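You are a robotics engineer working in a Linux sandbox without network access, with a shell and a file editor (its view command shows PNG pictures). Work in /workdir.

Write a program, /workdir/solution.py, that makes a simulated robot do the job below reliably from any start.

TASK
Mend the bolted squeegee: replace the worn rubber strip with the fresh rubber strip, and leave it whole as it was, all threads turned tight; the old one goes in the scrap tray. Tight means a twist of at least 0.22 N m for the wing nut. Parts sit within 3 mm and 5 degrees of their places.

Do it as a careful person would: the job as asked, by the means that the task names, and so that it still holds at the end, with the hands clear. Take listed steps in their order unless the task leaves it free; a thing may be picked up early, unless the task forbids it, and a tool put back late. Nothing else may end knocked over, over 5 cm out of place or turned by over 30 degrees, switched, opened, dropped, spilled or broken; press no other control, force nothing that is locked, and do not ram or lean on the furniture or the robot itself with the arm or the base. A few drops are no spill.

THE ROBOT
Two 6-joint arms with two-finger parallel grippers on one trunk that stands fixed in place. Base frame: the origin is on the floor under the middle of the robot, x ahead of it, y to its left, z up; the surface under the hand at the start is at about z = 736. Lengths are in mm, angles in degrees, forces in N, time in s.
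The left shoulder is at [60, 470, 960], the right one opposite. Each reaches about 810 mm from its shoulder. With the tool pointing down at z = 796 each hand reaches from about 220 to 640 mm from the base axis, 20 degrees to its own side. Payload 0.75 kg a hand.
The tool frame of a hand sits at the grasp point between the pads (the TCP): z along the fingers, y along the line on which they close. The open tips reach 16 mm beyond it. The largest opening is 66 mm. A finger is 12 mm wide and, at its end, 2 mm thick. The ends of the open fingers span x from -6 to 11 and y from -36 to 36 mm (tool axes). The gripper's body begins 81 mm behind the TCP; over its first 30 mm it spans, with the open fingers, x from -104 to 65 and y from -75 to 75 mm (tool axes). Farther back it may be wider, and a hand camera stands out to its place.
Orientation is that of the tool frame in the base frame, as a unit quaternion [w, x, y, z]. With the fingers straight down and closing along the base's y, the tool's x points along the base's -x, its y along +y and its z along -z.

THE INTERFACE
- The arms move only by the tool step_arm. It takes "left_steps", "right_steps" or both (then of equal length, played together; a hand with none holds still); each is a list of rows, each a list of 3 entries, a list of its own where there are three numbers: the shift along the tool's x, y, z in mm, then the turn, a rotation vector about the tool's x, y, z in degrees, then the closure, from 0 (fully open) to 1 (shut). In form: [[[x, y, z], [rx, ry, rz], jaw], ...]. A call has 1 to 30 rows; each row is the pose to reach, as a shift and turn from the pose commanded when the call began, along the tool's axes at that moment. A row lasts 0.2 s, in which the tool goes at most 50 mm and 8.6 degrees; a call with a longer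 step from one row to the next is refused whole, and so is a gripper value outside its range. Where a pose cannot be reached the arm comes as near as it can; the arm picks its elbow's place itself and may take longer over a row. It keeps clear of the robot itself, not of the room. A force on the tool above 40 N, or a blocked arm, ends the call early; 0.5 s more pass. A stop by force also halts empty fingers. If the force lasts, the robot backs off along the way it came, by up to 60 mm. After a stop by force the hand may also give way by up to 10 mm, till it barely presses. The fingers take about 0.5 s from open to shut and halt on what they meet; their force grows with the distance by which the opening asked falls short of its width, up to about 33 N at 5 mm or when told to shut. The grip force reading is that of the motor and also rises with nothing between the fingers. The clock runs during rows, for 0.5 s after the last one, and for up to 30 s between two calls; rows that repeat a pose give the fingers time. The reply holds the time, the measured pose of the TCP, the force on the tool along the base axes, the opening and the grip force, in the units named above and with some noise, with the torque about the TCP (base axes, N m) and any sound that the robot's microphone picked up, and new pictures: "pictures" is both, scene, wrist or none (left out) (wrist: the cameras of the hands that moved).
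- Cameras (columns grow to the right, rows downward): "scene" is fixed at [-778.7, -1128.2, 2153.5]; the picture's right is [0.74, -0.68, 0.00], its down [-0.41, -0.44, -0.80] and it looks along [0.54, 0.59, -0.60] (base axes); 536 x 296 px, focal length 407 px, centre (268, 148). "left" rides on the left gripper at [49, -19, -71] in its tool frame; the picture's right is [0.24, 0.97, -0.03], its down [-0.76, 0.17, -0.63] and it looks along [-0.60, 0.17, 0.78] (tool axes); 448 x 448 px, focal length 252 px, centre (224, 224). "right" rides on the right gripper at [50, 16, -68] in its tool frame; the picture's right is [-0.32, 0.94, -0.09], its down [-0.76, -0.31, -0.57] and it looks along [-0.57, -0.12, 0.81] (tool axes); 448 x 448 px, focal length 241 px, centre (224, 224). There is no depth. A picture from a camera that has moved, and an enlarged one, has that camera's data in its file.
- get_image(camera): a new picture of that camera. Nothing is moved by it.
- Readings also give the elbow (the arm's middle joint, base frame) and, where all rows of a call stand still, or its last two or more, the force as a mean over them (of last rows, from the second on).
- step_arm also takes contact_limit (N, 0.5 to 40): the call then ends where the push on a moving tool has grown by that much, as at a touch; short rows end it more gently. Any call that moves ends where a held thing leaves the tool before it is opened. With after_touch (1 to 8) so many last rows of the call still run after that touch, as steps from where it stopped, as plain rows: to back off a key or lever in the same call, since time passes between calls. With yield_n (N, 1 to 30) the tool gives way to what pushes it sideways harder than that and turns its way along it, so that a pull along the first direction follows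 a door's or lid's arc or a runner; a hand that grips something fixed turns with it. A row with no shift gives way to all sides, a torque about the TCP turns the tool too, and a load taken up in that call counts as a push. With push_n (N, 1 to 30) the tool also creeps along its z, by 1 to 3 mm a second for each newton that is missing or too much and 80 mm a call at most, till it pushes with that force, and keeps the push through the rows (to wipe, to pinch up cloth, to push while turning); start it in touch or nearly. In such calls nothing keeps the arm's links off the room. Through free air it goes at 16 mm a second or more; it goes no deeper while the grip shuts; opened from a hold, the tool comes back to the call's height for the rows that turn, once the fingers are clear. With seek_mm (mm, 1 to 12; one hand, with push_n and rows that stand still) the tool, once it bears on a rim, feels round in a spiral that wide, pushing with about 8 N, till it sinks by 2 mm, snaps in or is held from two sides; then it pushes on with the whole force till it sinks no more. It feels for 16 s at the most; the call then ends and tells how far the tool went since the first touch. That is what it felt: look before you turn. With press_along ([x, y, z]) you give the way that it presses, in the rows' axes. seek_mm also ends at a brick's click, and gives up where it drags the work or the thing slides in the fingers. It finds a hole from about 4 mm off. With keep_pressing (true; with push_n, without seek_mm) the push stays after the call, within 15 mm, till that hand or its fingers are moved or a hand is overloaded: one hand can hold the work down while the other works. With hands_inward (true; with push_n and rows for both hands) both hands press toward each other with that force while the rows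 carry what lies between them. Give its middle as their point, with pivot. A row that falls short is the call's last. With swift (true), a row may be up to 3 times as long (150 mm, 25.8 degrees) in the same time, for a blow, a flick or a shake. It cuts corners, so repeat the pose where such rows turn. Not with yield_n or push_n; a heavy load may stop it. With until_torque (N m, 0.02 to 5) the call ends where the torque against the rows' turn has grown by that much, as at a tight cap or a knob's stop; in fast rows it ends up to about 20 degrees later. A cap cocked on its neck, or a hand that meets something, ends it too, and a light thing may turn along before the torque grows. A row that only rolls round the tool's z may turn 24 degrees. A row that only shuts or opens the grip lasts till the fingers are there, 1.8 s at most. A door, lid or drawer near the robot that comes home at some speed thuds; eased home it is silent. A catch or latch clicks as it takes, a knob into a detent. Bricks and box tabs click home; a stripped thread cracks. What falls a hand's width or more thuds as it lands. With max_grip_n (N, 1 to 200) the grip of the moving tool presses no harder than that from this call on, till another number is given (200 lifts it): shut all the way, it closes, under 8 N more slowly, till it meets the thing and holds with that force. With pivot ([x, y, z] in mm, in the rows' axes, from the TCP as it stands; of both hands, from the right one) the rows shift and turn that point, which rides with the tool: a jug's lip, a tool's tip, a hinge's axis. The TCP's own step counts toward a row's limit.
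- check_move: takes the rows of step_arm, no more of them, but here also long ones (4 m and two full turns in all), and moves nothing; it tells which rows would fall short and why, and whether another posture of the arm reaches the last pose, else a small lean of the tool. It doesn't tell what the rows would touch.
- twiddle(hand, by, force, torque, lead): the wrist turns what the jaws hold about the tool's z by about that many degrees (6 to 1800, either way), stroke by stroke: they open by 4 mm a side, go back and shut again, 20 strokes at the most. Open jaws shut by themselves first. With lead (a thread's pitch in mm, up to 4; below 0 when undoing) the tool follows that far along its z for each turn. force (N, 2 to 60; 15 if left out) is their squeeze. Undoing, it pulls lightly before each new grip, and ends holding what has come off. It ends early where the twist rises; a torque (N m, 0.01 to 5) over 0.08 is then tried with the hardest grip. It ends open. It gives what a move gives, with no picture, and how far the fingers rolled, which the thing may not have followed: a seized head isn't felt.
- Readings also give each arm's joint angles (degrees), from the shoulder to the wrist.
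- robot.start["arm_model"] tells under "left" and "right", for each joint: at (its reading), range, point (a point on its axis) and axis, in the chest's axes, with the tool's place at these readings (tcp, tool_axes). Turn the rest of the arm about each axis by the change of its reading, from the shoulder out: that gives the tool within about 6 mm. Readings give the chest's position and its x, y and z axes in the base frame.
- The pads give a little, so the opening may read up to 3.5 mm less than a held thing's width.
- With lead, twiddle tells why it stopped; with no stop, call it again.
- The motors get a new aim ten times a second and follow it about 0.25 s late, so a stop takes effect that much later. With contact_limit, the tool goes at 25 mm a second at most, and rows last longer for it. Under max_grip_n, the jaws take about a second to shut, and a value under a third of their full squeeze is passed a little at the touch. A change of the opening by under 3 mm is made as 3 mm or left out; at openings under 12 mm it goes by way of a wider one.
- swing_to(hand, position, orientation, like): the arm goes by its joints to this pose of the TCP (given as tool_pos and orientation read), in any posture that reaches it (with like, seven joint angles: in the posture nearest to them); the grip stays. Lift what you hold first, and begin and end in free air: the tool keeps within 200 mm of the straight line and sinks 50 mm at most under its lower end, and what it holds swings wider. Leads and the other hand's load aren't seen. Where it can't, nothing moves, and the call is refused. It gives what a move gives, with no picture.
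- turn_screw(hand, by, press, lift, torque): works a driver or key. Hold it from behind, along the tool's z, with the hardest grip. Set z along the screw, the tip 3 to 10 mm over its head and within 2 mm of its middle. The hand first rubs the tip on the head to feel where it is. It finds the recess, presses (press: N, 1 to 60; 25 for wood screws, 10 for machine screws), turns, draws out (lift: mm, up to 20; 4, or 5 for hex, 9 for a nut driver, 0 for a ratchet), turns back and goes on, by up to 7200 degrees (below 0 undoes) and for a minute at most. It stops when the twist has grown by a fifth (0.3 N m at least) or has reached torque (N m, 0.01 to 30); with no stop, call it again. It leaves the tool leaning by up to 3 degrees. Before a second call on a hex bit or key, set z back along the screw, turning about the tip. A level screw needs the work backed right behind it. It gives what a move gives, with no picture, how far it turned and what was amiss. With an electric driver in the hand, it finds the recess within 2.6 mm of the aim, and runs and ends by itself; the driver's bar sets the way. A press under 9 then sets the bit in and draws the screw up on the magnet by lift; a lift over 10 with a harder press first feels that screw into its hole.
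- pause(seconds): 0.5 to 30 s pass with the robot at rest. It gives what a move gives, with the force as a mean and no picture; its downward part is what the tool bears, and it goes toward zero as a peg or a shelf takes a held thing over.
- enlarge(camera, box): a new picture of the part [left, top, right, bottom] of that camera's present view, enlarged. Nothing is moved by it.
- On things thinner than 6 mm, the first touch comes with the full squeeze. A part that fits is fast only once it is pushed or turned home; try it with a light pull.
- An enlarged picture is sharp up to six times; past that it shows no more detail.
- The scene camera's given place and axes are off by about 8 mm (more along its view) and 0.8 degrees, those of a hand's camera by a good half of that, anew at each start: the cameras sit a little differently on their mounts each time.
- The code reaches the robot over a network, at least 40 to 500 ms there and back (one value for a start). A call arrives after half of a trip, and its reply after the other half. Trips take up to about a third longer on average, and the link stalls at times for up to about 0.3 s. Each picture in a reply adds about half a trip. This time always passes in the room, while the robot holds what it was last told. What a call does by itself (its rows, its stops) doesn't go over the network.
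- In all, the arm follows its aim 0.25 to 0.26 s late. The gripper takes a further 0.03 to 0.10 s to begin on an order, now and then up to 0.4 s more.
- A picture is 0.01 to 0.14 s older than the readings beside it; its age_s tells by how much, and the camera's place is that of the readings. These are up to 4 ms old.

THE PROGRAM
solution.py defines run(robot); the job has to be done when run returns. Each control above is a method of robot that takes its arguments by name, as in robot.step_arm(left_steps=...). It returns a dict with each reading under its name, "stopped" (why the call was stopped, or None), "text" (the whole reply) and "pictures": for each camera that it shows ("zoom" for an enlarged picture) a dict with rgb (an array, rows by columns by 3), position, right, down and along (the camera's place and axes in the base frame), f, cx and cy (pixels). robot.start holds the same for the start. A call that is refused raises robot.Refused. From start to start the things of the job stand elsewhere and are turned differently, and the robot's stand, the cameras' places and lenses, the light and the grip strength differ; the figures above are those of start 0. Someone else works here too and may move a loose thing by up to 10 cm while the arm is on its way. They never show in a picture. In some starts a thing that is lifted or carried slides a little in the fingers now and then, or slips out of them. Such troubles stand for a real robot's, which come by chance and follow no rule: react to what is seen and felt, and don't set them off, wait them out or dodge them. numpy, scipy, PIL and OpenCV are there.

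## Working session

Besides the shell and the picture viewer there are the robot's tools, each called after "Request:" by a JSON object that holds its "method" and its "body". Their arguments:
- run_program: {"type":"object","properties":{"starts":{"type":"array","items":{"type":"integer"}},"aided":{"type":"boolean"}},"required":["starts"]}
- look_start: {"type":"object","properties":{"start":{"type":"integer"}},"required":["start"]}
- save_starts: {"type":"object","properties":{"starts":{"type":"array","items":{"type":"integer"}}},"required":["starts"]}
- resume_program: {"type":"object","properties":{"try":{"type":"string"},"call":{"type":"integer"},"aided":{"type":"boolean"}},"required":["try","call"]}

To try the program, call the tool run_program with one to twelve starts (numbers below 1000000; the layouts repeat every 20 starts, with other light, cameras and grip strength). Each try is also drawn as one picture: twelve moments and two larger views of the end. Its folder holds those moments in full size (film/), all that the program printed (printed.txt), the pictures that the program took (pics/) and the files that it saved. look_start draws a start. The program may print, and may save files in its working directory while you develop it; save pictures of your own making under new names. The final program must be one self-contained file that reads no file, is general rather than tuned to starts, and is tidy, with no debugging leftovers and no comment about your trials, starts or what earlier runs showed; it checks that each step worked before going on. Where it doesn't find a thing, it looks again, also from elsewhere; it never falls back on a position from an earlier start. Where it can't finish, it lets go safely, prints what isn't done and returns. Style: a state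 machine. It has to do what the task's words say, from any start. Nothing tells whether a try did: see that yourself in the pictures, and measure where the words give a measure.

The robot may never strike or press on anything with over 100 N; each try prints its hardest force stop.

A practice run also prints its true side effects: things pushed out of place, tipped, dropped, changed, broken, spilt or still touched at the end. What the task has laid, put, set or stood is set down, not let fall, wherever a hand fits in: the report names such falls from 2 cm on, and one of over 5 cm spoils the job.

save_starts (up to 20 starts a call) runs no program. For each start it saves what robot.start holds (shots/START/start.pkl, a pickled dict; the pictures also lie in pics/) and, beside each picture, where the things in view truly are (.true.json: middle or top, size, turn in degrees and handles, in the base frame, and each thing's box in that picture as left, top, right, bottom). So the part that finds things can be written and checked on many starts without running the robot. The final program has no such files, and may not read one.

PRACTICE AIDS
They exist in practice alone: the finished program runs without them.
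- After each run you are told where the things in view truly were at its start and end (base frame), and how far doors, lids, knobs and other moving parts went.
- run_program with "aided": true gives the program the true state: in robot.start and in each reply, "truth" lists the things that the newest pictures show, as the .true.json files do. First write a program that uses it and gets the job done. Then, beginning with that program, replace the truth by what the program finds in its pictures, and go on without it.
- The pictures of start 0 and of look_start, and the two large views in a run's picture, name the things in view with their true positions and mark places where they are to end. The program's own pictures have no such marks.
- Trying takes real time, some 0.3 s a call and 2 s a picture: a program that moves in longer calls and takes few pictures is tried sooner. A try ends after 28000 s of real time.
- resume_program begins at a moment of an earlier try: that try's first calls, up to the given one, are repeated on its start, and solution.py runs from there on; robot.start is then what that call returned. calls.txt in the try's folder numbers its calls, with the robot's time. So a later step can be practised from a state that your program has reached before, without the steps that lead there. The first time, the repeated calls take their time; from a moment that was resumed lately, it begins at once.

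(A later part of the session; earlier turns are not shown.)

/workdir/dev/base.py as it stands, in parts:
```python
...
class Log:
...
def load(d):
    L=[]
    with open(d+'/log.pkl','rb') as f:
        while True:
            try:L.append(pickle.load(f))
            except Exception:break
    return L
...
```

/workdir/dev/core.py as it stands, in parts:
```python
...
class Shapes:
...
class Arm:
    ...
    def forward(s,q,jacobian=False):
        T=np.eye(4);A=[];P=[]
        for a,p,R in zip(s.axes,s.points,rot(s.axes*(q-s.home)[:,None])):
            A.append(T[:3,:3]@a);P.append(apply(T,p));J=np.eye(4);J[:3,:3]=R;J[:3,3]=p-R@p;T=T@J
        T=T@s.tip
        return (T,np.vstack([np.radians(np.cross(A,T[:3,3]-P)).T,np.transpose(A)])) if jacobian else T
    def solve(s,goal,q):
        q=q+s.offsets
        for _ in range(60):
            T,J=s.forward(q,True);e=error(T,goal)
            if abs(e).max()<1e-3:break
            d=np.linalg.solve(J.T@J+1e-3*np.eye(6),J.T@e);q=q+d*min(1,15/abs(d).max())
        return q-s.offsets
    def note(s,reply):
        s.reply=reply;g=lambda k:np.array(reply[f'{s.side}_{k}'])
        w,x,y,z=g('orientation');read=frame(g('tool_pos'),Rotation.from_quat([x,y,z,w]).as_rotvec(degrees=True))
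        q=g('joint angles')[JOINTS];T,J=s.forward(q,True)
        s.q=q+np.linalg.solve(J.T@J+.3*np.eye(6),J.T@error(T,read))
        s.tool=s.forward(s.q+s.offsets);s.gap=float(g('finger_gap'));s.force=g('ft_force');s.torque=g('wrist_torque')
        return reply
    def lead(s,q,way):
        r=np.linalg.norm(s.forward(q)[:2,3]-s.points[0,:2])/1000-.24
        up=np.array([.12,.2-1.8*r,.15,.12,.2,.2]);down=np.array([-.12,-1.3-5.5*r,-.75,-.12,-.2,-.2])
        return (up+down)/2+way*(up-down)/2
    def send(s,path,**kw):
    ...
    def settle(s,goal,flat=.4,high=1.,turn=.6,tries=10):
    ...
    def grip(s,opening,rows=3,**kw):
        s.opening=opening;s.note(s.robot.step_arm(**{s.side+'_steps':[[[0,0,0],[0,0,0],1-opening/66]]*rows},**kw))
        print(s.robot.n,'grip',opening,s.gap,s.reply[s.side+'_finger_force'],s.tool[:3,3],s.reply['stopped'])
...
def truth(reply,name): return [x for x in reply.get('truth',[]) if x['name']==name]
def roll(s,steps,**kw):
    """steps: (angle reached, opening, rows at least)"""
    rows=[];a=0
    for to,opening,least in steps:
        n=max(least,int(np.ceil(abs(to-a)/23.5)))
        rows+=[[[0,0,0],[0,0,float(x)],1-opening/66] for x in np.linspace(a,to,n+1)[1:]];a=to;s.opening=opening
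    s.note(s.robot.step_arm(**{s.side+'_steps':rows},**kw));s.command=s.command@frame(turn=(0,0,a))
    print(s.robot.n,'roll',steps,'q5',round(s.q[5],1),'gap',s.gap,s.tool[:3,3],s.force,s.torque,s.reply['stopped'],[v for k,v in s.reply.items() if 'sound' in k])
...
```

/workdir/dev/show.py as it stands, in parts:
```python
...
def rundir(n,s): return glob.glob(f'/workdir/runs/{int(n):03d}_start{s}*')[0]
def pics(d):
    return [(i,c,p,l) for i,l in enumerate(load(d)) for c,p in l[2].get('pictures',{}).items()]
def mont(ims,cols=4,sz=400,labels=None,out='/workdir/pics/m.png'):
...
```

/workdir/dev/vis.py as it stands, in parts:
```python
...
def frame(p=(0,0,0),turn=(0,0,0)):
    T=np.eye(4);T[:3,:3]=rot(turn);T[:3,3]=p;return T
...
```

```bash
cd /workdir && cat > dev/t11.py <<'EOF'
import sys; sys.path.insert(0,'/workdir/dev')
from show import *
import json
ims=[]
for s in range(20):
    d=pickle.load(open(f'shots/{s}/start.pkl','rb'))
    T={}
    for c in('scene','left','right'):
        for x in json.load(open(f'shots/{s}/pics/000_{c}.true.json'))['things']: T[x['name']]=x
    r=lambda n,sh:(round(float(np.hypot(*(np.array(T[n]['centre'][:2])-sh)))) if n in T else None)
    print(s,'fresh',r('fresh rubber strip',(60,470)),'board',r('squeegee parts board',(60,470)),'sq',r('bolted squeegee',(60,470)),T['bolted squeegee']['centre'],T['bolted squeegee']['yaw'],'tray',r('scrap tray',(60,-470)),T['scrap tray']['centre'],T['scrap tray']['size'],[k for k in T if k not in('fresh rubber strip','squeegee parts board','bolted squeegee','scrap tray','scrap','leaflet','wing nut','clamp bar','worn rubber strip')])
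    ims.append(d['pictures']['left']['rgb'])
print(d['arm_model']['left']['range'])
mont(ims,5,290,list(range(20)))
EOF
python3 dev/t11.py; cat dev/t7.py | head -60
```

```text
0 fresh 279 board 386 sq 458 [403.0, 166.0, 756.0] -98.0 tray 479 [362.0, -98.0, 750.0] [234.0, 98.0, 28.0] []
1 fresh 361 board 467 sq 572 [430.0, 34.0, 751.0] -126.0 tray 457 [469.0, -267.0, 745.0] [236.0, 93.0, 30.0] []
2 fresh 357 board 459 sq 550 [437.0, 70.0, 758.0] -97.0 tray 428 [429.0, -253.0, 752.0] [247.0, 94.0, 30.0] []
3 fresh 307 board 405 sq 467 [376.0, 126.0, 754.0] -67.0 tray 506 [445.0, -141.0, 750.0] [247.0, 93.0, 30.0] []
4 fresh 367 board 465 sq 455 [380.0, 146.0, 760.0] -84.0 tray 485 [459.0, -194.0, 755.0] [233.0, 93.0, 29.0] []
5 fresh 234 board 336 sq 415 [380.0, 206.0, 770.0] -73.0 tray 536 [415.0, -68.0, 764.0] [234.0, 94.0, 29.0] []
6 fresh 372 board 465 sq 514 [411.0, 94.0, 750.0] -143.0 tray 429 [443.0, -277.0, 746.0] [240.0, 100.0, 29.0] []
7 fresh 308 board 416 sq 465 [350.0, 106.0, 766.0] -101.0 tray 530 [507.0, -186.0, 760.0] [245.0, 94.0, 29.0] []
8 fresh 358 board 454 sq 556 [407.0, 35.0, 755.0] -123.0 tray 441 [437.0, -241.0, 751.0] [234.0, 97.0, 30.0] []
9 fresh 221 board 322 sq 458 [362.0, 126.0, 760.0] -86.0 tray 514 [464.0, -153.0, 754.0] [250.0, 92.0, 28.0] []
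10 fresh 276 board 375 sq 496 [394.0, 103.0, 756.0] -117.0 tray 512 [456.0, -145.0, 750.0] [233.0, 93.0, 28.0] []
11 fresh 366 board 466 sq 508 [408.0, 100.0, 765.0] -69.0 tray 531 [505.0, -180.0, 761.0] [237.0, 96.0, 29.0] []
12 fresh 333 board 441 sq 479 [429.0, 164.0, 754.0] -89.0 tray 525 [460.0, -130.0, 748.0] [246.0, 98.0, 30.0] []
13 fresh 361 board 467 sq 552 [456.0, 86.0, 760.0] -68.0 tray 552 [528.0, -178.0, 754.0] [249.0, 93.0, 30.0] []
14 fresh 177 board 275 sq 412 [352.0, 179.0, 751.0] -82.0 tray 480 [352.0, -89.0, 746.0] [245.0, 100.0, 28.0] []
15 fresh 277 board 375 sq 453 [388.0, 157.0, 768.0] -82.0 tray 566 [519.0, -139.0, 764.0] [237.0, 100.0, 29.0] []
16 fresh 271 board 383 sq 352 [346.0, 265.0, 767.0] -66.0 tray 560 [445.0, -63.0, 760.0] [244.0, 98.0, 29.0] []
17 fresh 256 board 361 sq 465 [346.0, 103.0, 762.0] -72.0 tray 438 [392.0, -184.0, 756.0] [244.0, 96.0, 29.0] []
18 fresh 329 board 433 sq 525 [442.0, 110.0, 764.0] -115.0 tray 508 [469.0, -168.0, 759.0] [250.0, 100.0, 30.0] []
19 fresh 295 board 401 sq 392 [400.0, 274.0, 762.0] -117.0 tray 562 [463.0, -79.0, 755.0] [239.0, 94.0, 29.0] []
[[-175.0, 175.0], [-104.0, 70.0], [0.0, 0.0], [2.0, 178.0], [-175.0, 175.0], [-105.0, 126.0], [-175.0, 175.0]]
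from ba import *
def sc(S,s): return [Solid(x.points*s,x.stuff,x.traced) for x in S]
def strip(p):
    S=[]
    for sg in(-1,1):
        T=np.eye(4);prev=None
        for k in range(5):
            a=p['k%d'%k];ring=lambda T:apply(T,[(x,0,z) for x in(-36,12) for z in(-p['t']/2,p['t']/2)])+[0,0,4.5]
            if prev is None:prev=ring(T)
            R=frame(T[:3,3],[-sg*a,0,0]);T=R@frame([0,sg*20,0]);r=ring(T);S.append(Solid(np.r_[prev,r],FRESH));prev=r
            if k==3:S.append(Solid(apply(R,lathe(p['hx'],sg*(p['hy']-60),[(p['hr'],p['t']/2+.03),(p['hr'],p['t']/2+.05)],HOLE).points)+[0,0,4.5],HOLE))
    return S+[lathe(p['hx'],0,[(p['hr'],4.5+p['t']/2),(p['hr'],4.53+p['t']/2)],HOLE)]
def board(p):
    S=[block((-p['w'],p['w']),(-p['l'],p['l']),(0,p['bt']),BOARD)]
    for r in'abc':
        for sg in(-1,1): S.append(block((p[r+'0'],p[r+'1']),(sg*p[r+'y']-p['rw'],sg*p[r+'y']+p['rw']),(p['bt'],p[r+'z']),REST,traced=r!='a'))
    return S
sp=dict(t=9,hx=0,hy=70,hr=3.7,k0=0,k1=1,k2=2,k3=2,k4=2);bp=dict(w=155,l=120,bt=8,a0=-138,a1=-72,ay=35,az=20,b0=-50,b1=-10,by=35,bz=18,c0=92,c1=140,cy=35,cz=18,rw=4)
S={};obs=[];bobs=[];O=pickle.load(open('o.pkl','rb'))
for st in(0,2,3,5,6,7):
    P={i:(p,l) for i,c,p,l in pics(rundir(4,st)) if c in('left','zoom')};tr={x['name']:x for x in P[0][1][2]['truth']+P[39][1][2]['truth']}
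    b=tr['squeegee parts board'];f=tr['fresh rubber strip'];s=S[st]=b['size'][1]/310
    Wf=frame(f['centre'],[0,0,f['yaw']+90])@frame([12*s,0,-3*s]);Wb=frame(b['centre'][:2]+b['foot_top_z'][:1],[0,0,b['yaw']+90])
    o0=[o for o in O if o['arg']==st][0];oth=[(fingers(66),o0['X'])]
    for i in(39,40,42,43,44):
        v=View(P[i][0]);T,q,sd=fit([v],sc(strip(sp),s),inv(v.pose)@Wf,[10,10,5,4,4,4],oth,BOARD,reaches=(30,20,14,10,6,4,3))
        if q>.6:
            obs.append(dict(views=[v]+([View(P[41][0])] if i==40 else []),T=T,prior=T,spread=[10,10,10,4,4,4],arg=st,others=oth,i=i,W=Wf,X=o0['X'],X0=o0['X0'],ground=BOARD))
            Tb=T@inv(Wf)@Wb
            if i!=40: bobs.append(dict(views=[v],T=Tb,prior=Tb,spread=[1,1,1,.3,.3,1],arg=st,others=oth+[(sc(strip(sp),s),T)],i=i))
        else: print('bad',st,i,q)
sp=bundle(lambda p,st:sc(strip(p),S[st]),sp,list(sp),obs,4)
bp=bundle(lambda p,st:sc(board(p),S[st]),bp,[k for k in bp if k[0]!='a'],bobs,5,(14,8,4))
pickle.dump([{k:o[k] for k in('T','arg','i','W','X','X0','q')}|{'cam':o['views'][0].pose} for o in obs],open('o2.pkl','wb'))
mont([draw(o['views'][0],[(sc(board(bp),S[o['arg']]),o['T'])]+o['others']) for o in bobs[1:4]],3,520)
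```

View /workdir/pics/m.png

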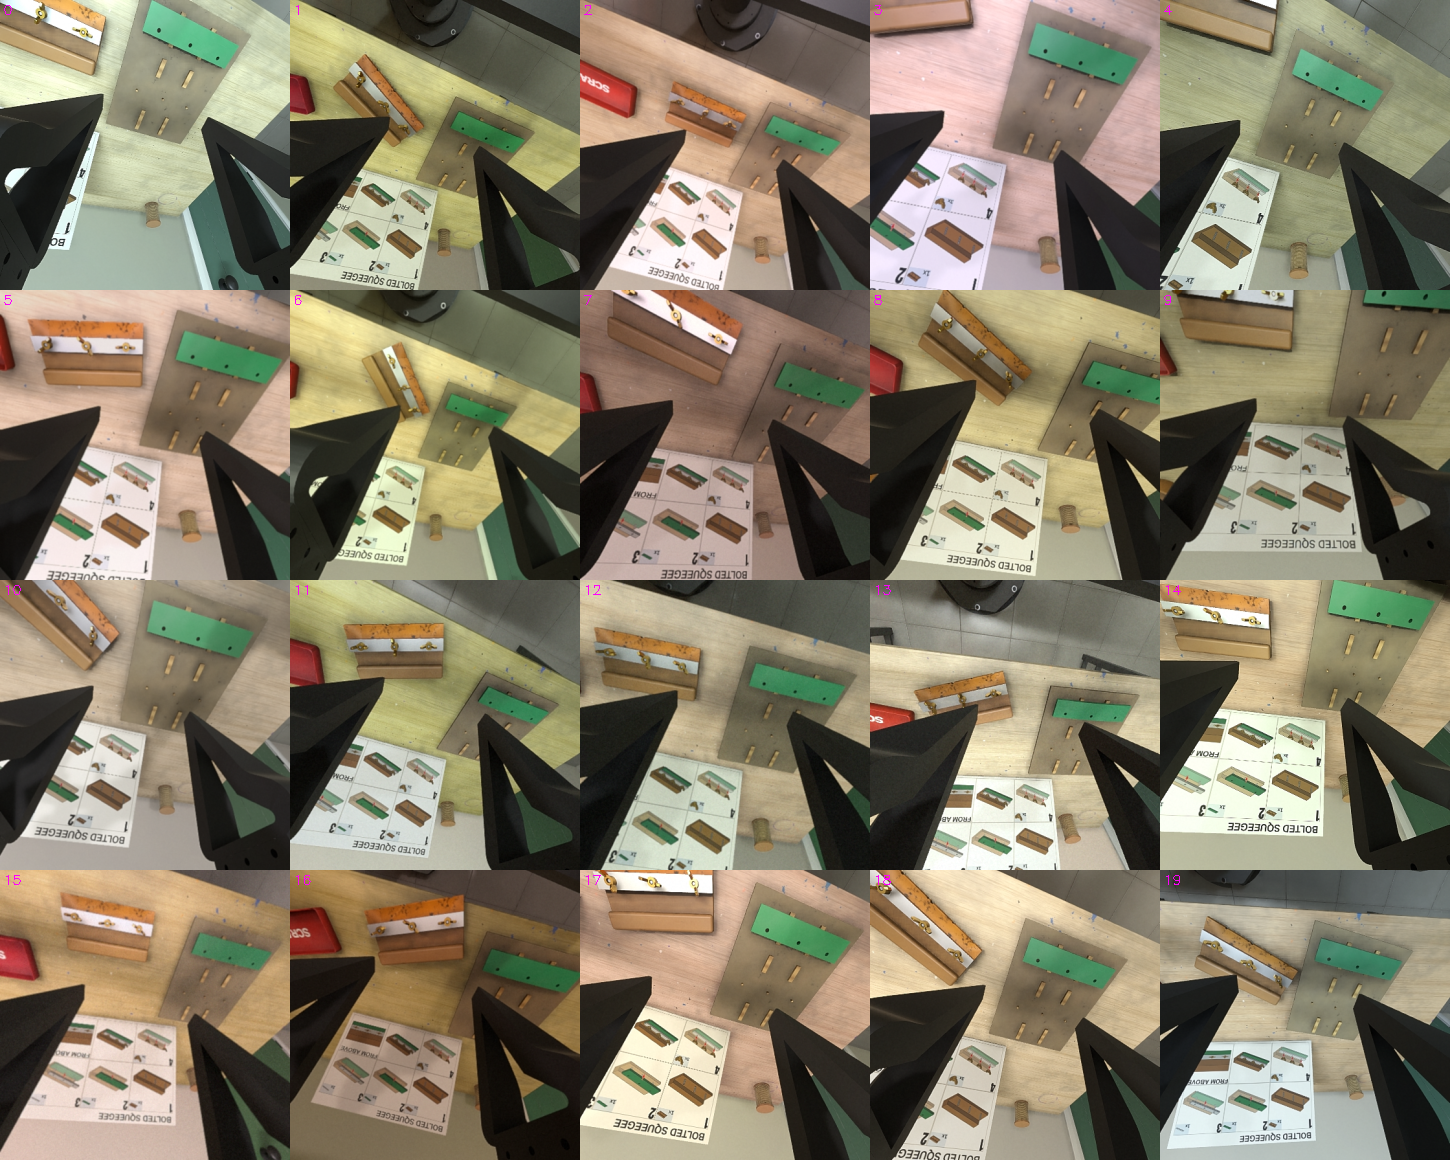

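```bash
cd /workdir && cat > solution.py <<'EOF'
import sys; sys.path.insert(0,'/workdir/dev')
from base import Log
from core import *
import pickle
def run(robot):
    sys.stdout=open('out.txt','w',buffering=1)
    st0=pickle.load(open('/workdir/shots/4/start.pkl','rb'))
    now=robot.start;robot=Log(robot);robot.start=st0
    L=Arm(robot,'left')
    n,L.offsets,L.mount,L.command,s,S,N=pickle.load(open('/workdir/runs/009_start4/state31.pkl','rb'));M=Shapes(s)
    L.note(robot.pause(seconds=.5));L.opening=46
    def rep(t):
        T,J=L.forward(L.q,True);qc=L.solve(L.command,L.q-L.offsets)+L.offsets
        o=robot.get_image(camera='left');b=truth(o,'clamp bar')[0];n=min(truth(o,'wing nut'),key=lambda n:np.linalg.norm(L.tool[:3,3]-n['centre']))
        print('R',t,'dq5',round((qc-L.q)[5],2),'F',L.force,'Mz',L.torque[2],'tool',L.tool[:3,3],L.gap,'nut',n['centre'],n['yaw'],'bar',b['yaw'],L.reply['stopped'],[(k,v) for k,v in L.reply.items() if 'sound' in k])
    def press(F):
        T,J=L.forward(L.q,True);tau=np.degrees(J[:3]).T@[0,0,-F]/1000
        q=L.q+L.lead(L.q,np.clip(tau,-1,1))+tau/[4.6,4.6,4,2.4,2.4,2]
        L.send([q]*3);rep(F)
    L.settle(L.tool@frame([-3.3,0,0]));L.grip(0)
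    press(20)
    for k in range(9):
        L.roll([(-10,0,1)]);rep(k)
    for k in range(13):
        L.roll([(10,0,1)]);rep(k)
    press(28)
    for k in range(5):
        L.roll([(10,0,1)]);rep(k)
    L.roll([(20,0,10)],until_torque=.02);print(L.reply['text'][-600:]);print(L.q)
    q=L.q+L.lead(L.q,0);T=L.forward(q);x,y,z,w=Rotation.from_matrix(T[:3,:3]).as_quat();t=L.reply['t']
    L.note(robot.swing_to(hand='left',position=T[:3,3].tolist(),orientation=[w,x,y,z],like=np.insert(q,2,0).tolist()));L.command=T;rep('sw');print(L.q,L.reply['t']-t)
EOF
```

```text
(no output)
```

Request:
{"method": "resume_program", "body": {"try": "009_start4", "call": 31, "aided": true}}

```text
start 4: the program ran to its end; ended at 81 s after 73 calls; force stops 0; side effects: sq bar is still touched; sq nut0 is still touched; picture: runs/012_start4/film.png
truly, at the start (base frame, mm): bolted squeegee middle [380.0, 146.0, 760.0], turned -84.0 degrees; fresh rubber strip middle [417.0, 387.0, 762.0], turned -93.0 degrees; clamp bar middle [352.0, 143.0, 764.0], turned -84.0 degrees; wing nut middle [352.0, 143.0, 778.0], turned 74.0 degrees; wing nut middle [359.0, 77.0, 778.0], turned -84.0 degrees; worn rubber strip middle [341.0, 142.0, 756.0], turned -84.0 degrees; scrap top [459.0, -194.0, 744.0], turned -106.0 degrees; squeegee parts board middle [516.0, 381.0, 750.0], turned -93.0 degrees; scrap tray middle [459.0, -194.0, 755.0], turned -106.0 degrees; leaflet middle [781.0, 123.0, 873.0], turned -93.0 degrees
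truly, at the end (base frame, mm): bolted squeegee middle [263.0, 199.0, 759.0], turned 163.0 degrees; fresh rubber strip middle [417.0, 387.0, 762.0], turned -93.0 degrees; clamp bar middle [271.0, 227.0, 764.0], turned 163.0 degrees; wing nut middle [334.0, 207.0, 778.0], turned -129.0 degrees; wing nut middle [271.0, 226.0, 778.0], turned -39.0 degrees; wing nut middle [208.0, 245.0, 777.0], turned 163.0 degrees; worn rubber strip middle [275.0, 237.0, 756.0], turned 163.0 degrees; squeegee parts board middle [516.0, 381.0, 750.0], turned -93.0 degrees; scrap tray middle [459.0, -194.0, 755.0], turned -106.0 degrees
```

```bash
cd /workdir && cut -c1-330 runs/012_start4/out.txt | grep -v ' roll '
```

```text
11 settle 9 [ 0.12 -0.23 -0.3   0.1  -1.07 -0.  ]
12 grip 0 29.2 33.1 [333.94 204.11 783.41] None
R 20 dq5 0.1 F [ 8.8 -7.8 20.7] Mz 0.08 tool [333.45 204.62 781.93] 29.2 nut [345.0, 209.0, 778.0] -84.0 bar -84.0 None []
R 0 dq5 1.86 F [ 6.2 -6.6 21.8] Mz -0.34 tool [333.47 204.33 781.93] 29.2 nut [345.0, 209.0, 778.0] -76.0 bar -84.0 None []
R 1 dq5 2.18 F [ 5.9 -6.  22. ] Mz -0.36 tool [333.68 203.93 782.03] 29.2 nut [345.0, 209.0, 778.0] -66.0 bar -84.0 None []
R 2 dq5 1.51 F [ 6.7 -7.6 21.3] Mz -0.26 tool [333.79 203.35 782.02] 29.2 nut [345.0, 209.0, 778.0] -55.0 bar -84.0 None []
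R 3 dq5 1.24 F [ 3.9 -4.3 18.3] Mz -0.22 tool [333.78 203.16 782.02] 29.2 nut [344.0, 209.0, 778.0] -45.0 bar -84.0 None []
R 4 dq5 1.22 F [ 2.7 -2.4 15.4] Mz -0.27 tool [333.68 203.15 782.12] 29.6 nut [344.0, 210.0, 778.0] -36.0 bar -84.0 None []
R 5 dq5 1.64 F [ 3.9 -4.8 17.6] Mz -0.12 tool [333.58 203.16 782.12] 29.6 nut [343.0, 210.0, 778.0] -26.0 bar -84.0 None []
R 6 dq5 0.89 F [ 2.9 -3.6 18. ] Mz -0.03 tool [333.68 203.26 782.11] 29.6 nut [343.0, 210.0, 778.0] -16.0 bar -83.0 None []
R 7 dq5 0.67 F [ 9.9 -9.8 17.5] Mz -0.13 tool [333.2  203.96 781.13] 28.9 nut [342.0, 211.0, 778.0] -6.0 bar -83.0 None []
R 8 dq5 0.6 F [ 7.8 -6.3 18.2] Mz -0.1 tool [333.29 204.36 780.93] 28.9 nut [341.0, 212.0, 778.0] 4.0 bar -83.0 None []
R 0 dq5 -0.48 F [ 6.9 -9.7 16.4] Mz 0.06 tool [332.69 204.64 780.46] 28.6 nut [341.0, 212.0, 778.0] -5.0 bar -83.0 None []
R 1 dq5 -1.2 F [ 6.1 -6.  16.7] Mz 0.28 tool [332.07 204.86 780.15] 28.9 nut [341.0, 212.0, 778.0] -14.0 bar -83.0 None []
R 2 dq5 -3.37 F [ 5.5 -6.4 21.1] Mz 0.78 tool [331.06 206.32 779.58] 29.2 nut [340.0, 213.0, 778.0] -23.0 bar -87.0 None []
R 3 dq5 -3.86 F [ 3.1 -4.2 23.7] Mz 0.98 tool [329.77 206.27 779.61] 29.2 nut [339.0, 212.0, 778.0] -32.0 bar -96.0 None []
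R 4 dq5 -2.95 F [ 0.2 -3.4 21.1] Mz 0.72 tool [329.05 206.46 779.72] 29.2 nut [339.0, 212.0, 778.0] -43.0 bar -107.0 None []
R 5 dq5 -3.08 F [ 5.3 -7.6 25.9] Mz 0.78 tool [329.24 207.39 779.51] 29.2 nut [339.0, 213.0, 778.0] -54.0 bar -117.0 None []
R 6 dq5 -2.55 F [-4.7  2.8 18.7] Mz 0.65 tool [328.65 207.28 779.33] 28.9 nut [339.0, 212.0, 778.0] -64.0 bar -128.0 None []
R 7 dq5 -1.53 F [ 0.8 -2.5 18.9] Mz 0.41 tool [328.63 207.49 779.22] 28.9 nut [339.0, 212.0, 778.0] -75.0 bar -139.0 None []
R 8 dq5 -2.21 F [ 3.  -5.5 21.7] Mz 0.64 tool [328.54 207.69 779.12] 28.9 nut [339.0, 212.0, 778.0] -85.0 bar -149.0 None []
R 9 dq5 -1.42 F [-0.1 -2.3 19.5] Mz 0.39 tool [328.44 207.8  779.02] 28.9 nut [339.0, 212.0, 778.0] -95.0 bar -160.0 None []
R 10 dq5 -1.57 F [ 0.1 -1.4 19.3] Mz 0.35 tool [328.34 208.1  779.02] 28.9 nut [339.0, 211.0, 778.0] -105.0 bar -170.0 None []
R 11 dq5 -1.84 F [-2.8  0.2 20.5] Mz 0.43 tool [328.23 208.21 778.92] 28.9 nut [338.0, 211.0, 778.0] -115.0 bar -180.0 None []
R 12 dq5 -3.35 F [ 3.8 -3.3 25.4] Mz 0.68 tool [327.91 207.94 778.79] 28.9 nut [338.0, 210.0, 778.0] -124.0 bar 171.0 None []
R 28 dq5 -0.35 F [ 7.9 -8.3 28.8] Mz 0.1 tool [327.82 207.87 778.49] 28.9 nut [338.0, 210.0, 778.0] -123.0 bar 171.0 None []
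R 0 dq5 -10.43 F [ 11.7 -10.5  28.9] Mz 0.68 tool [327.34 208.04 777.57] 28.6 nut [338.0, 210.0, 778.0] -124.0 bar 171.0 None []
R 1 dq5 -20.39 F [ 6.7 -2.7 24.4] Mz 0.65 tool [326.91 207.81 777.54] 28.6 nut [338.0, 210.0, 778.0] -124.0 bar 170.0 None []
R 2 dq5 -29.88 F [ 9.1 -5.7 23.9] Mz 0.56 tool [326.06 207.22 777.48] 28.6 nut [337.0, 209.0, 778.0] -126.0 bar 168.0 None []
R 3 dq5 -39.75 F [ 8.5 -4.1 23.6] Mz 0.49 tool [325.63 206.89 777.35] 28.6 nut [336.0, 209.0, 778.0] -127.0 bar 167.0 None []
R 4 dq5 -49.7 F [ 9.4 -4.2 23.8] Mz 0.55 tool [324.99 206.11 777.1 ] 28.6 nut [336.0, 208.0, 778.0] -128.0 bar 166.0 None []
ched as far as the arm can: row 3 (row 3: joint 6 at its end (1 is at the shoulder); short by 3.0 mm and 4.0 degrees)
right_tool_pos: [250.6, -450.0, 996.6]
right_orientation: [-0.009, -0.001, 1.0, -0.001]
right_ft_force: [10.9, 1.8, 4.6]
right_wrist_torque: [-0.09, 0.35, -0.03]
right_finger_gap: 66.0
right_finger_force: 0.0
right_joint angles: [6.0, -30.3, 0.0, 130.4, 0.0, 80.9, 5.8]
right_elbow: [-39.0, -480.1, 1249.1]
left joints allow a turn about the tool's z of: [0.0, -350.0]
chest position: [-0.1, -0.3, 960.1]
chest axes: [[1.0, 0.0, 0.0001], [0.0, 1.0, 0.0002], [-0.0001, -0.0002, 1.0]]
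[  46.43   26.08  112.93   -6.1    42.05 -173.88]
R sw dq5 -0.49 F [-5.1  3.2 -0.3] Mz 0.02 tool [323.92 205.24 777.18] 28.6 nut [334.0, 207.0, 778.0] -129.0 bar 163.0 None []
[  46.47   26.05  112.88   -6.22   42.17 -173.39] 0.8999999999999915
```

```bash
cd /workdir && cat > dev/crop.py <<'EOF'
import sys; sys.path.insert(0,'/workdir/dev')
from show import *
P=pics(rundir(sys.argv[1],sys.argv[2]));x0,y0,x1,y1=map(int,sys.argv[3].split(','));ids=[]
for a in sys.argv[6:]: ids+=list(range(int(a.split('-')[0]),int(a.split('-')[-1])+1))
S=[x for x in P if x[0] in ids]
mont([x[2]['rgb'][y0:y1,x0:x1] for x in S],int(sys.argv[4]),int(sys.argv[5]),[f'{x[0]} {x[1]}' for x in S])
EOF
python3 dev/crop.py 12 4 140,100,340,300 4 360 14 18 22 26 28 30 32 34 36 38 42 50
```

```text
(no output)
```

View /workdir/pics/m.png

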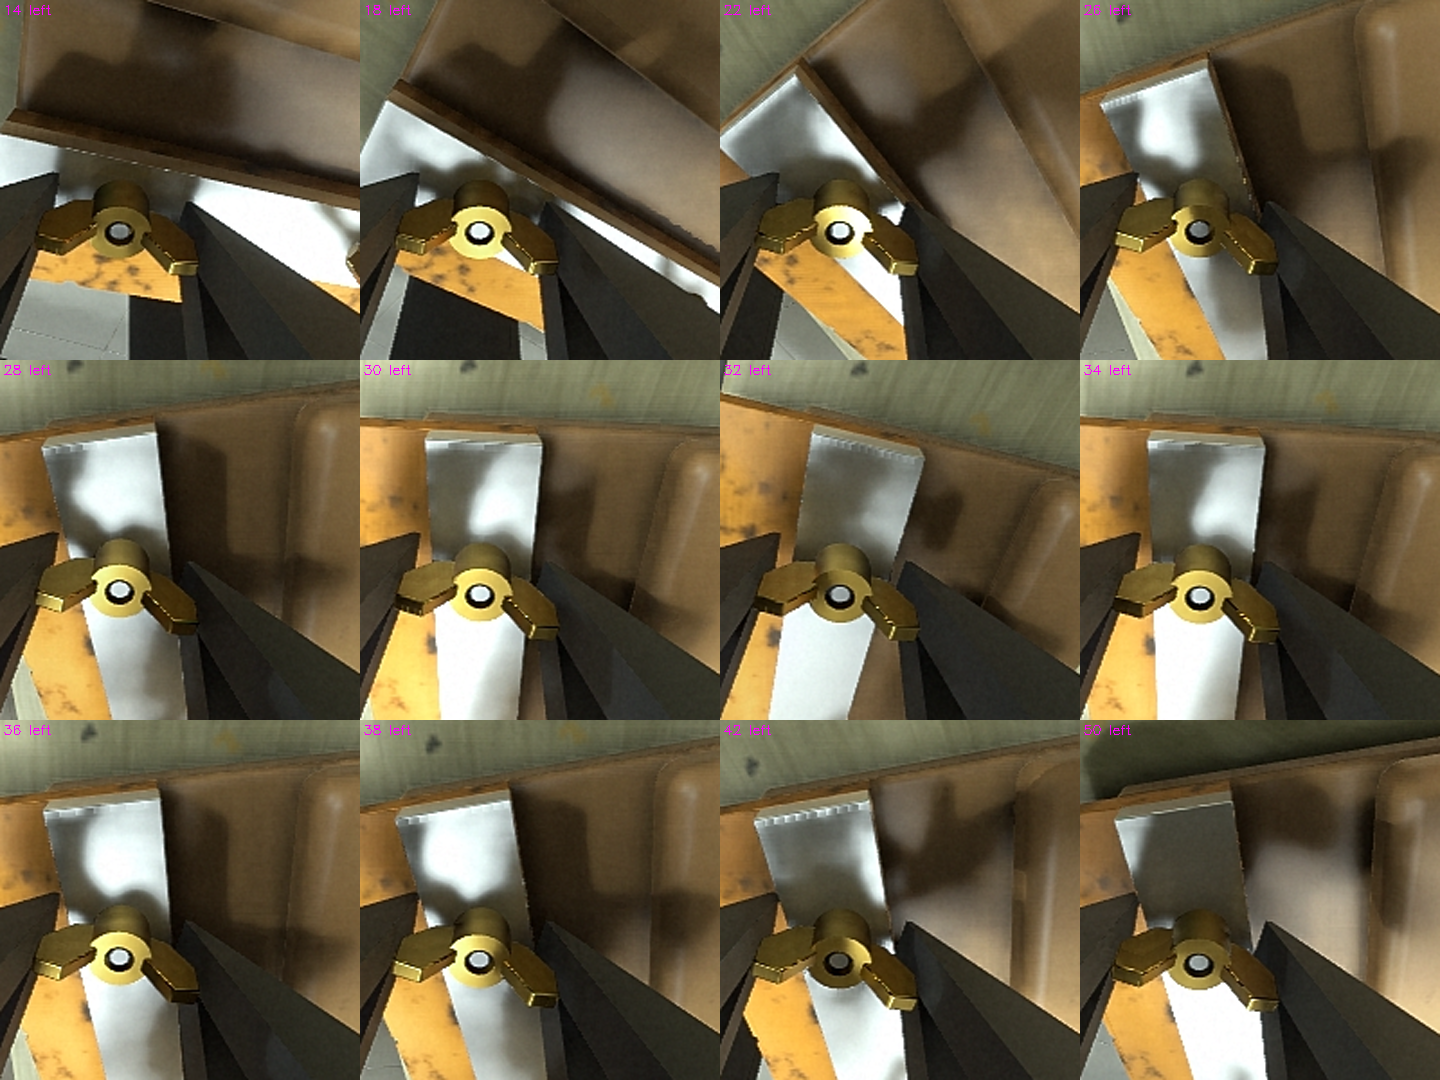

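```bash
cd /workdir && python3 - <<'EOF'
s=open('solution.py').read()
i=s.index("    L.settle(L.tool@frame([-3.3")
s=s[:i]+'''    L.settle(L.tool@frame([-2.5,0,-6]),turn=1.5);L.grip(0);rep('g')
    press(12)
    for k in range(9):
        L.roll([(-10,0,1)]);rep(k)
    for k in range(11):
        L.roll([(10,0,1)]);rep(k)
    for F in(16,20,24,28):press(F)
'''
open('solution.py','w').write(s)
EOF
```

```text
(no output)
```

Request:
{"method": "resume_program", "body": {"try": "009_start4", "call": 31, "aided": true}}

```text
start 4: the program ran to its end; ended at 68 s after 55 calls; force stops 1, the hardest at 40 N; side effects: sq bar is still touched; sq nut0 is still touched; picture: runs/013_start4/film.png
truly, at the start (base frame, mm): bolted squeegee middle [380.0, 146.0, 760.0], turned -84.0 degrees; fresh rubber strip middle [417.0, 387.0, 762.0], turned -93.0 degrees; clamp bar middle [352.0, 143.0, 764.0], turned -84.0 degrees; wing nut middle [352.0, 143.0, 778.0], turned 74.0 degrees; wing nut middle [359.0, 77.0, 778.0], turned -84.0 degrees; worn rubber strip middle [341.0, 142.0, 756.0], turned -84.0 degrees; scrap top [459.0, -194.0, 744.0], turned -106.0 degrees; squeegee parts board middle [516.0, 381.0, 750.0], turned -93.0 degrees; scrap tray middle [459.0, -194.0, 755.0], turned -106.0 degrees; leaflet middle [781.0, 123.0, 873.0], turned -93.0 degrees
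truly, at the end (base frame, mm): bolted squeegee middle [378.0, 149.0, 759.0], turned -84.0 degrees; fresh rubber strip middle [417.0, 387.0, 762.0], turned -93.0 degrees; clamp bar middle [349.0, 146.0, 764.0], turned -84.0 degrees; wing nut middle [342.0, 212.0, 778.0], turned -101.0 degrees; wing nut middle [349.0, 146.0, 778.0], turned 74.0 degrees; worn rubber strip middle [338.0, 145.0, 756.0], turned -84.0 degrees; squeegee parts board middle [516.0, 381.0, 750.0], turned -93.0 degrees; scrap tray middle [459.0, -194.0, 755.0], turned -106.0 degrees; leaflet middle [781.0, 123.0, 873.0], turned -93.0 degrees
```

```bash
cd /workdir && cut -c1-330 runs/013_start4/out.txt | grep -v ' roll '
```

```text
3 settle 2 [ 0.23  0.06  0.77  0.2  -0.68 -0.11]
4 grip 0 30.9 33.4 [334.7  204.39 788.44] None
R g dq5 -0.13 F [ 0.5 -0.6 -0.9] Mz 0.01 tool [334.7  204.39 788.44] 30.9 nut [346.0, 208.0, 778.0] -84.0 bar -84.0 None []
R 12 dq5 -0.13 F [ 7.8 -6.  16.5] Mz 0.07 tool [334.6  204.5  788.04] 30.9 nut [345.0, 208.0, 778.0] -84.0 bar -84.0 None []
R 0 dq5 0.69 F [ 5.9 -5.  13.8] Mz -0.1 tool [334.51 204.11 787.94] 30.9 nut [345.0, 209.0, 778.0] -75.0 bar -84.0 None []
R 1 dq5 0.72 F [ 6.7 -5.2 13.6] Mz -0.11 tool [334.52 203.72 787.84] 30.9 nut [345.0, 209.0, 778.0] -65.0 bar -84.0 None []
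R 2 dq5 0.37 F [ 9.3 -8.9 15.9] Mz -0.03 tool [334.72 203.44 787.73] 30.9 nut [345.0, 209.0, 778.0] -55.0 bar -84.0 None []
R 3 dq5 0.22 F [ 9.4 -9.2 16.3] Mz 0.01 tool [334.83 203.24 787.83] 30.9 nut [345.0, 209.0, 778.0] -44.0 bar -84.0 None []
R 4 dq5 0.32 F [ 1.1 -1.2 13.8] Mz 0.04 tool [334.83 203.25 787.93] 30.9 nut [345.0, 209.0, 778.0] -35.0 bar -84.0 None []
R 5 dq5 0.15 F [ 0.3 -0.4 11.9] Mz 0.05 tool [334.83 203.44 787.92] 30.9 nut [344.0, 210.0, 778.0] -24.0 bar -84.0 None []
R 6 dq5 0.38 F [ 7.1 -7.8 13.5] Mz 0.06 tool [334.93 203.54 787.93] 30.9 nut [344.0, 210.0, 778.0] -15.0 bar -84.0 None []
R 7 dq5 0.57 F [ 5.8 -4.9 13.6] Mz -0.02 tool [335.13 203.65 787.82] 30.9 nut [344.0, 210.0, 778.0] -5.0 bar -84.0 None []
R 8 dq5 1.02 F [ 7.  -6.3 14.4] Mz -0.14 tool [335.53 203.73 787.93] 30.9 nut [343.0, 210.0, 778.0] 5.0 bar -84.0 None []
R 0 dq5 -0.3 F [ 3.9 -4.  13.1] Mz 0.01 tool [335.24 203.8  787.94] 30.9 nut [343.0, 210.0, 778.0] -4.0 bar -84.0 None []
R 1 dq5 -0.37 F [ 2.1 -2.7 12.3] Mz -0.01 tool [334.52 204.01 787.95] 30.9 nut [343.0, 210.0, 778.0] -14.0 bar -84.0 None []
R 2 dq5 0.19 F [ 5.8 -6.4 15.5] Mz 0.06 tool [334.01 204.19 787.86] 30.9 nut [343.0, 210.0, 778.0] -24.0 bar -84.0 None []
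R 3 dq5 -0.44 F [ 4.3 -5.2 18.3] Mz 0.17 tool [333.81 204.5  787.66] 30.9 nut [343.0, 210.0, 778.0] -34.0 bar -84.0 None []
R 4 dq5 -0.86 F [ 6.2 -6.8 19.5] Mz 0.2 tool [333.51 204.8  787.56] 30.9 nut [343.0, 210.0, 778.0] -44.0 bar -84.0 None []
R 5 dq5 -1.05 F [ 4.6 -3.1 19.5] Mz 0.2 tool [333.7  205.11 787.45] 30.9 nut [343.0, 210.0, 778.0] -54.0 bar -84.0 None []
R 6 dq5 -0.96 F [ 2.2 -3.  19.6] Mz 0.2 tool [333.48 205.4  787.45] 30.9 nut [343.0, 210.0, 778.0] -64.0 bar -84.0 None []
R 7 dq5 -1.52 F [ 1.  -0.9 17.6] Mz 0.22 tool [332.77 205.91 787.35] 30.9 nut [343.0, 210.0, 778.0] -73.0 bar -84.0 None []
R 8 dq5 -1.0 F [ 5.2 -4.9 20. ] Mz 0.26 tool [332.67 206.4  787.26] 30.9 nut [343.0, 210.0, 778.0] -83.0 bar -84.0 None []
R 9 dq5 -0.97 F [ 2.1 -0.5 16. ] Mz 0.24 tool [332.79 206.49 786.97] 30.9 nut [343.0, 210.0, 778.0] -93.0 bar -84.0 None []
R 10 dq5 -1.63 F [ 4.  -2.6 14.4] Mz 0.35 tool [332.9  207.21 786.27] 30.9 nut [343.0, 210.0, 778.0] -101.0 bar -84.0 None []
R 16 dq5 0.55 F [ 8.  -7.4 18.7] Mz -0.05 tool [332.7  207.13 785.47] 30.9 nut [343.0, 210.0, 778.0] -101.0 bar -84.0 None []
R 20 dq5 -0.05 F [ 9.7 -7.  23.6] Mz 0.09 tool [332.71 207.43 784.98] 30.9 nut [343.0, 211.0, 778.0] -101.0 bar -84.0 None []
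R 24 dq5 -0.3 F [10.2 -9.5 23.3] Mz 0.13 tool [332.34 207.59 784.07] 30.9 nut [343.0, 211.0, 778.0] -101.0 bar -84.0 None []
STOPPED stopped in row 3 (left hand): the force on the tool passed its limit at 40 N (the readings are from after the stop); the commanded pose is now the measured one
R 28 dq5 -0.18 F [ 1.8 -1.   5.3] Mz 0.01 tool [330.85 208.91 782.2 ] 29.6 nut [342.0, 212.0, 778.0] -101.0 bar -84.0 stopped in row 3 (left hand): the force on the tool passed its limit at 40 N (the readings are from after the stop); the commanded pose is now the measured one []
```

```bash
cd /workdir && python3 - <<'EOF'
s=open('solution.py').read()
i=s.index("    L.settle(L.tool@frame([-2.5")
s=s[:i]+'''    L.roll([(-125,46,1)]);L.roll([(-125,46,1)])
    L.settle(L.tool@frame([-3,0,-3]),turn=1.5);L.grip(0);rep('g')
    press(14)
    for k in range(22):
        L.roll([(10,0,1)]);rep(k)
        if k==14:press(22)
'''
open('solution.py','w').write(s)
EOF
```

```text
(no output)
```

Request:
{"method": "resume_program", "body": {"try": "009_start4", "call": 31, "aided": true}}

```text
start 4: the program ran to its end; ended at 70 s after 56 calls; force stops 0; side effects: sq nut0 is still touched; picture: runs/014_start4/film.png
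truly, at the start (base frame, mm): bolted squeegee middle [380.0, 146.0, 760.0], turned -84.0 degrees; fresh rubber strip middle [417.0, 387.0, 762.0], turned -93.0 degrees; clamp bar middle [352.0, 143.0, 764.0], turned -84.0 degrees; wing nut middle [352.0, 143.0, 778.0], turned 74.0 degrees; wing nut middle [359.0, 77.0, 778.0], turned -84.0 degrees; worn rubber strip middle [341.0, 142.0, 756.0], turned -84.0 degrees; scrap top [459.0, -194.0, 744.0], turned -106.0 degrees; squeegee parts board middle [516.0, 381.0, 750.0], turned -93.0 degrees; scrap tray middle [459.0, -194.0, 755.0], turned -106.0 degrees; leaflet middle [781.0, 123.0, 873.0], turned -93.0 degrees
truly, at the end (base frame, mm): bolted squeegee middle [273.0, 230.0, 759.0], turned 147.0 degrees; fresh rubber strip middle [417.0, 387.0, 762.0], turned -93.0 degrees; clamp bar middle [288.0, 254.0, 764.0], turned 146.0 degrees; wing nut middle [344.0, 218.0, 778.0], turned 75.0 degrees; wing nut middle [288.0, 254.0, 778.0], turned -55.0 degrees; wing nut middle [233.0, 291.0, 778.0], turned 147.0 degrees; worn rubber strip middle [295.0, 264.0, 756.0], turned 146.0 degrees; squeegee parts board middle [516.0, 381.0, 750.0], turned -93.0 degrees; scrap tray middle [459.0, -194.0, 755.0], turned -106.0 degrees; leaflet middle [781.0, 123.0, 873.0], turned -93.0 degrees
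```

```bash
cd /workdir && cut -c1-330 runs/014_start4/out.txt | grep -v ' roll '
```

```text
6 settle 3 [ 0.1  -0.1   0.58 -0.75  0.22 -0.15]
7 grip 0 11.9 32.8 [337.94 207.54 785.54] None
R g dq5 -0.36 F [ 4.1 -1.2 -1.2] Mz 0.04 tool [337.94 207.54 785.54] 11.9 nut [345.0, 209.0, 778.0] -84.0 bar -84.0 None []
R 14 dq5 -0.01 F [ 2.6 -3.5 13.4] Mz 0.03 tool [337.78 207.75 785.14] 11.9 nut [345.0, 209.0, 778.0] -84.0 bar -84.0 None []
R 0 dq5 -0.97 F [ 4.  -3.2 16. ] Mz 0.2 tool [338.17 207.74 784.75] 11.9 nut [345.0, 209.0, 778.0] -90.0 bar -84.0 None []
R 1 dq5 -1.31 F [ 0.4 -0.2 12.9] Mz 0.35 tool [338.07 208.04 784.45] 12.2 nut [344.0, 209.0, 778.0] -94.0 bar -85.0 None []
R 2 dq5 -1.26 F [ 6.6 -6.4 17. ] Mz 0.34 tool [337.98 208.04 784.16] 12.2 nut [344.0, 210.0, 778.0] -102.0 bar -85.0 None []
R 3 dq5 -1.31 F [ 6.7 -7.3 13.6] Mz 0.38 tool [337.88 208.03 783.97] 12.2 nut [344.0, 210.0, 778.0] -112.0 bar -85.0 None []
R 4 dq5 -1.78 F [ 5.9 -4.4 13.5] Mz 0.49 tool [337.69 208.13 783.68] 12.2 nut [343.0, 211.0, 778.0] -121.0 bar -86.0 None []
R 5 dq5 -2.07 F [ 4.9 -5.3 16.2] Mz 0.5 tool [337.58 208.32 783.68] 12.2 nut [343.0, 211.0, 778.0] -130.0 bar -86.0 None []
R 6 dq5 -2.48 F [ 6.3 -6.6 16. ] Mz 0.65 tool [337.38 208.31 783.59] 12.6 nut [343.0, 212.0, 778.0] -139.0 bar -87.0 None []
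R 7 dq5 -2.85 F [ 4.  -3.5 16.1] Mz 0.78 tool [337.19 208.29 783.6 ] 12.6 nut [343.0, 212.0, 778.0] -148.0 bar -87.0 None []
R 8 dq5 -3.04 F [ 3.6 -5.2 18.1] Mz 0.84 tool [336.07 208.99 783.51] 12.6 nut [342.0, 213.0, 778.0] -158.0 bar -94.0 None []
R 9 dq5 -3.48 F [ 1.1 -1.4 16.7] Mz 0.81 tool [336.07 209.4  783.5 ] 12.6 nut [342.0, 214.0, 778.0] -168.0 bar -102.0 None []
R 10 dq5 -2.89 F [-1.6  0.8 15.7] Mz 0.65 tool [335.84 209.87 783.6 ] 12.6 nut [342.0, 215.0, 778.0] -178.0 bar -111.0 None []
R 11 dq5 -3.05 F [ 4.5 -4.1 18.1] Mz 0.72 tool [336.05 209.77 783.6 ] 12.6 nut [342.0, 215.0, 778.0] 172.0 bar -121.0 None []
R 12 dq5 -2.61 F [ 0.8 -1.2 16.2] Mz 0.63 tool [335.84 210.07 783.61] 12.6 nut [342.0, 216.0, 778.0] 161.0 bar -131.0 None []
R 13 dq5 -2.27 F [ 5.5 -6.  17.6] Mz 0.57 tool [335.94 209.28 783.5 ] 12.2 nut [343.0, 215.0, 778.0] 150.0 bar -141.0 None []
R 14 dq5 -2.52 F [ 3.9 -5.1 18.3] Mz 0.54 tool [335.64 209.21 783.39] 12.2 nut [343.0, 216.0, 778.0] 140.0 bar -151.0 None []
R 22 dq5 -0.56 F [ 5.4 -5.  22.7] Mz 0.2 tool [335.47 209.14 782.9 ] 12.2 nut [343.0, 216.0, 778.0] 140.0 bar -151.0 None []
R 15 dq5 -3.14 F [ 6.2 -6.6 25.7] Mz 0.75 tool [334.86 209.59 782.82] 12.2 nut [342.0, 216.0, 778.0] 134.0 bar -157.0 None []
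R 16 dq5 -3.29 F [ 6.9 -7.1 28.2] Mz 0.8 tool [334.47 209.77 782.74] 12.2 nut [342.0, 216.0, 778.0] 125.0 bar -166.0 None []
R 17 dq5 -3.04 F [ 3.4 -4.3 25.8] Mz 0.76 tool [334.15 210.07 782.84] 12.6 nut [342.0, 216.0, 778.0] 115.0 bar -175.0 None []
R 18 dq5 -2.61 F [ 1.3 -2.9 24.2] Mz 0.65 tool [333.85 210.47 782.54] 12.6 nut [343.0, 217.0, 778.0] 104.0 bar 175.0 None []
R 19 dq5 -2.73 F [ 4.5 -4.  28.9] Mz 0.86 tool [333.52 211.43 782.65] 12.6 nut [342.0, 217.0, 778.0] 95.0 bar 166.0 None []
R 20 dq5 -2.69 F [ 1.8 -2.8 27.9] Mz 0.73 tool [333.62 211.63 782.64] 12.6 nut [343.0, 217.0, 778.0] 85.0 bar 156.0 None []
R 21 dq5 -2.72 F [ 1.1 -1.5 28. ] Mz 0.7 tool [334.02 212.04 782.15] 12.6 nut [344.0, 218.0, 778.0] 75.0 bar 147.0 None []
```

```bash
cd /workdir && python3 dev/show.py 4 0; cat > dev/t12.py <<'EOF'
import sys; sys.path.insert(0,'/workdir/dev')
from show import *
ims=[]
for s in(0,3,5,7,12,14):
    ims.append(pickle.load(open(f'shots/{s}/start.pkl','rb'))['pictures']['right']['rgb'])
P={i:p for i,c,p,l in pics(rundir(4,5))}
ims+=[P[i]['rgb'] for i in(43,44)]
mont(ims,4,380)
EOF
python3 dev/t12.py; cat dev/ba.py
```

```text
[(0, 's'), (0, 'r'), (0, 'l'), (2, 'r'), (4, 'l'), (6, 'l'), (7, 'l'), (8, 'z'), (9, 'z'), (10, 'z'), (11, 'l'), (12, 'z'), (13, 'l'), (30, 'l'), (31, 'z'), (32, 'l'), (33, 'l'), (34, 'l'), (35, 'z'), (36, 'l'), (37, 'l'), (38, 'l'), (39, 'l'), (40, 'l'), (41, 'z'), (42, 'l'), (43, 'l'), (44, 'l'), (45, 'l'), (46, 'z'), (47, 'l'), (48, 'z')]
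from show import *
from vis import *
def resid(solids,T,found):
    out=[];eye=inv(T)[:3,3]
    for v,P,seen,n,w,ids in found:
        rays=v.ray(seen)@T[:3,:3];e=np.zeros(len(P))
        for i in set(ids):
            so=solids[i];f=so.sides@np.r_[eye,1]>0;E=so.ends[f[:,0]!=f[:,1]]
            N=unit(np.cross(E[:,0]-eye,E[:,1]-eye));N*=-np.sign(N@(so.middle-eye))[:,None]
            k=ids==i;e[k]=(rays[k]@N.T).max(1)*v.f
        out.append(e*np.sqrt(w))
    return np.concatenate(out)
def bundle(build,par,free,obs,rounds=4,reaches=(8,5,3),tol=.6,psd=3):
    """obs: dicts with views,T,prior,spread,arg,others,ground,own(list of per-obs params)"""
    par=dict(par);p0=np.array([par[k] for k in free],float)
    for r in range(rounds):
        for o in obs:
            o['T'],o['q'],o['found']=fit(o['views'],build(par,o['arg']),o['T'],o.get('fs',o['spread']),o.get('others',()),o.get('ground',TABLE),reaches if r<rounds-1 else (4,3),detail=True)
            if 'tie' in o: o['T']=obs[o['tie']]['T'];_,o['q'],o['found']=fit(o['views'],build(par,o['arg']),o['T'],[1e-3]*6,o.get('others',()),o.get('ground',TABLE),(8,),detail=True)
            if r<rounds-2: _,_,o['found']=fit(o['views'],build(par,o['arg']),o['T'],[1e-3]*6,o.get('others',()),o.get('ground',TABLE),reaches[:1],detail=True)
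        for it in range(3):
            cache={}
            def B(k,a):
                if (k,a) not in cache:
                    q=dict(par)
                    if k: q[k]+=.02
                    cache[k,a]=build(q,a)
                return cache[k,a]
            n=len(free);H=np.zeros((n+6*len(obs),)*2);g=np.zeros(len(H));tot=[]
            H[:n,:n]+=np.eye(n)/psd**2;g[:n]-=(np.array([par[k] for k in free])-p0)/psd**2
            tl=tol*(3 if r<rounds-2 else 1)
            for j,o in enumerate(obs):
                S=B(None,o['arg']);e=resid(S,o['T'],o['found'])
                J=np.array([(resid(B(k,o['arg']),o['T'],o['found'])-e)/.02 for k in free]+[(resid(S,nudge(o['T'],d*.01),o['found'])-e)/.01 for d in np.eye(6)]).T
                u=1/(1+(e/tl)**2)**2/tl**2/6;jj=o.get('tie',j);ix=np.r_[:n,n+6*jj:n+6*jj+6];H[n+6*j:n+6*j+6,n+6*j:n+6*j+6]+=np.eye(6)*1e-6
                H[np.ix_(ix,ix)]+=J.T@(J*u[:,None]);g[ix]-=J.T@(u*e);tot.append(np.median(abs(e)))
                D=inv(o['prior'])@o['T'];W=1/np.array(o['spread'],float)**2
                H[ix[n:],ix[n:]]+=W;g[ix[n:]]-=W*np.r_[D[:3,3],rotvec(D)]
            d=np.linalg.solve(H,g)
            for k,x in zip(free,d):par[k]+=x
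            for j,o in enumerate(obs):jj=o.get('tie',j);o['T']=nudge(o['T'],d[n+6*jj:n+6*jj+6])
    sd=np.sqrt(np.diag(inv(H)))
    print('med',np.mean(tot).round(3),'q',np.mean([o['q'] for o in obs]).round(2),' '.join(f'{k}={par[k]:.2f}({s:.2f})' for k,s in zip(free,sd)))
    return par
```

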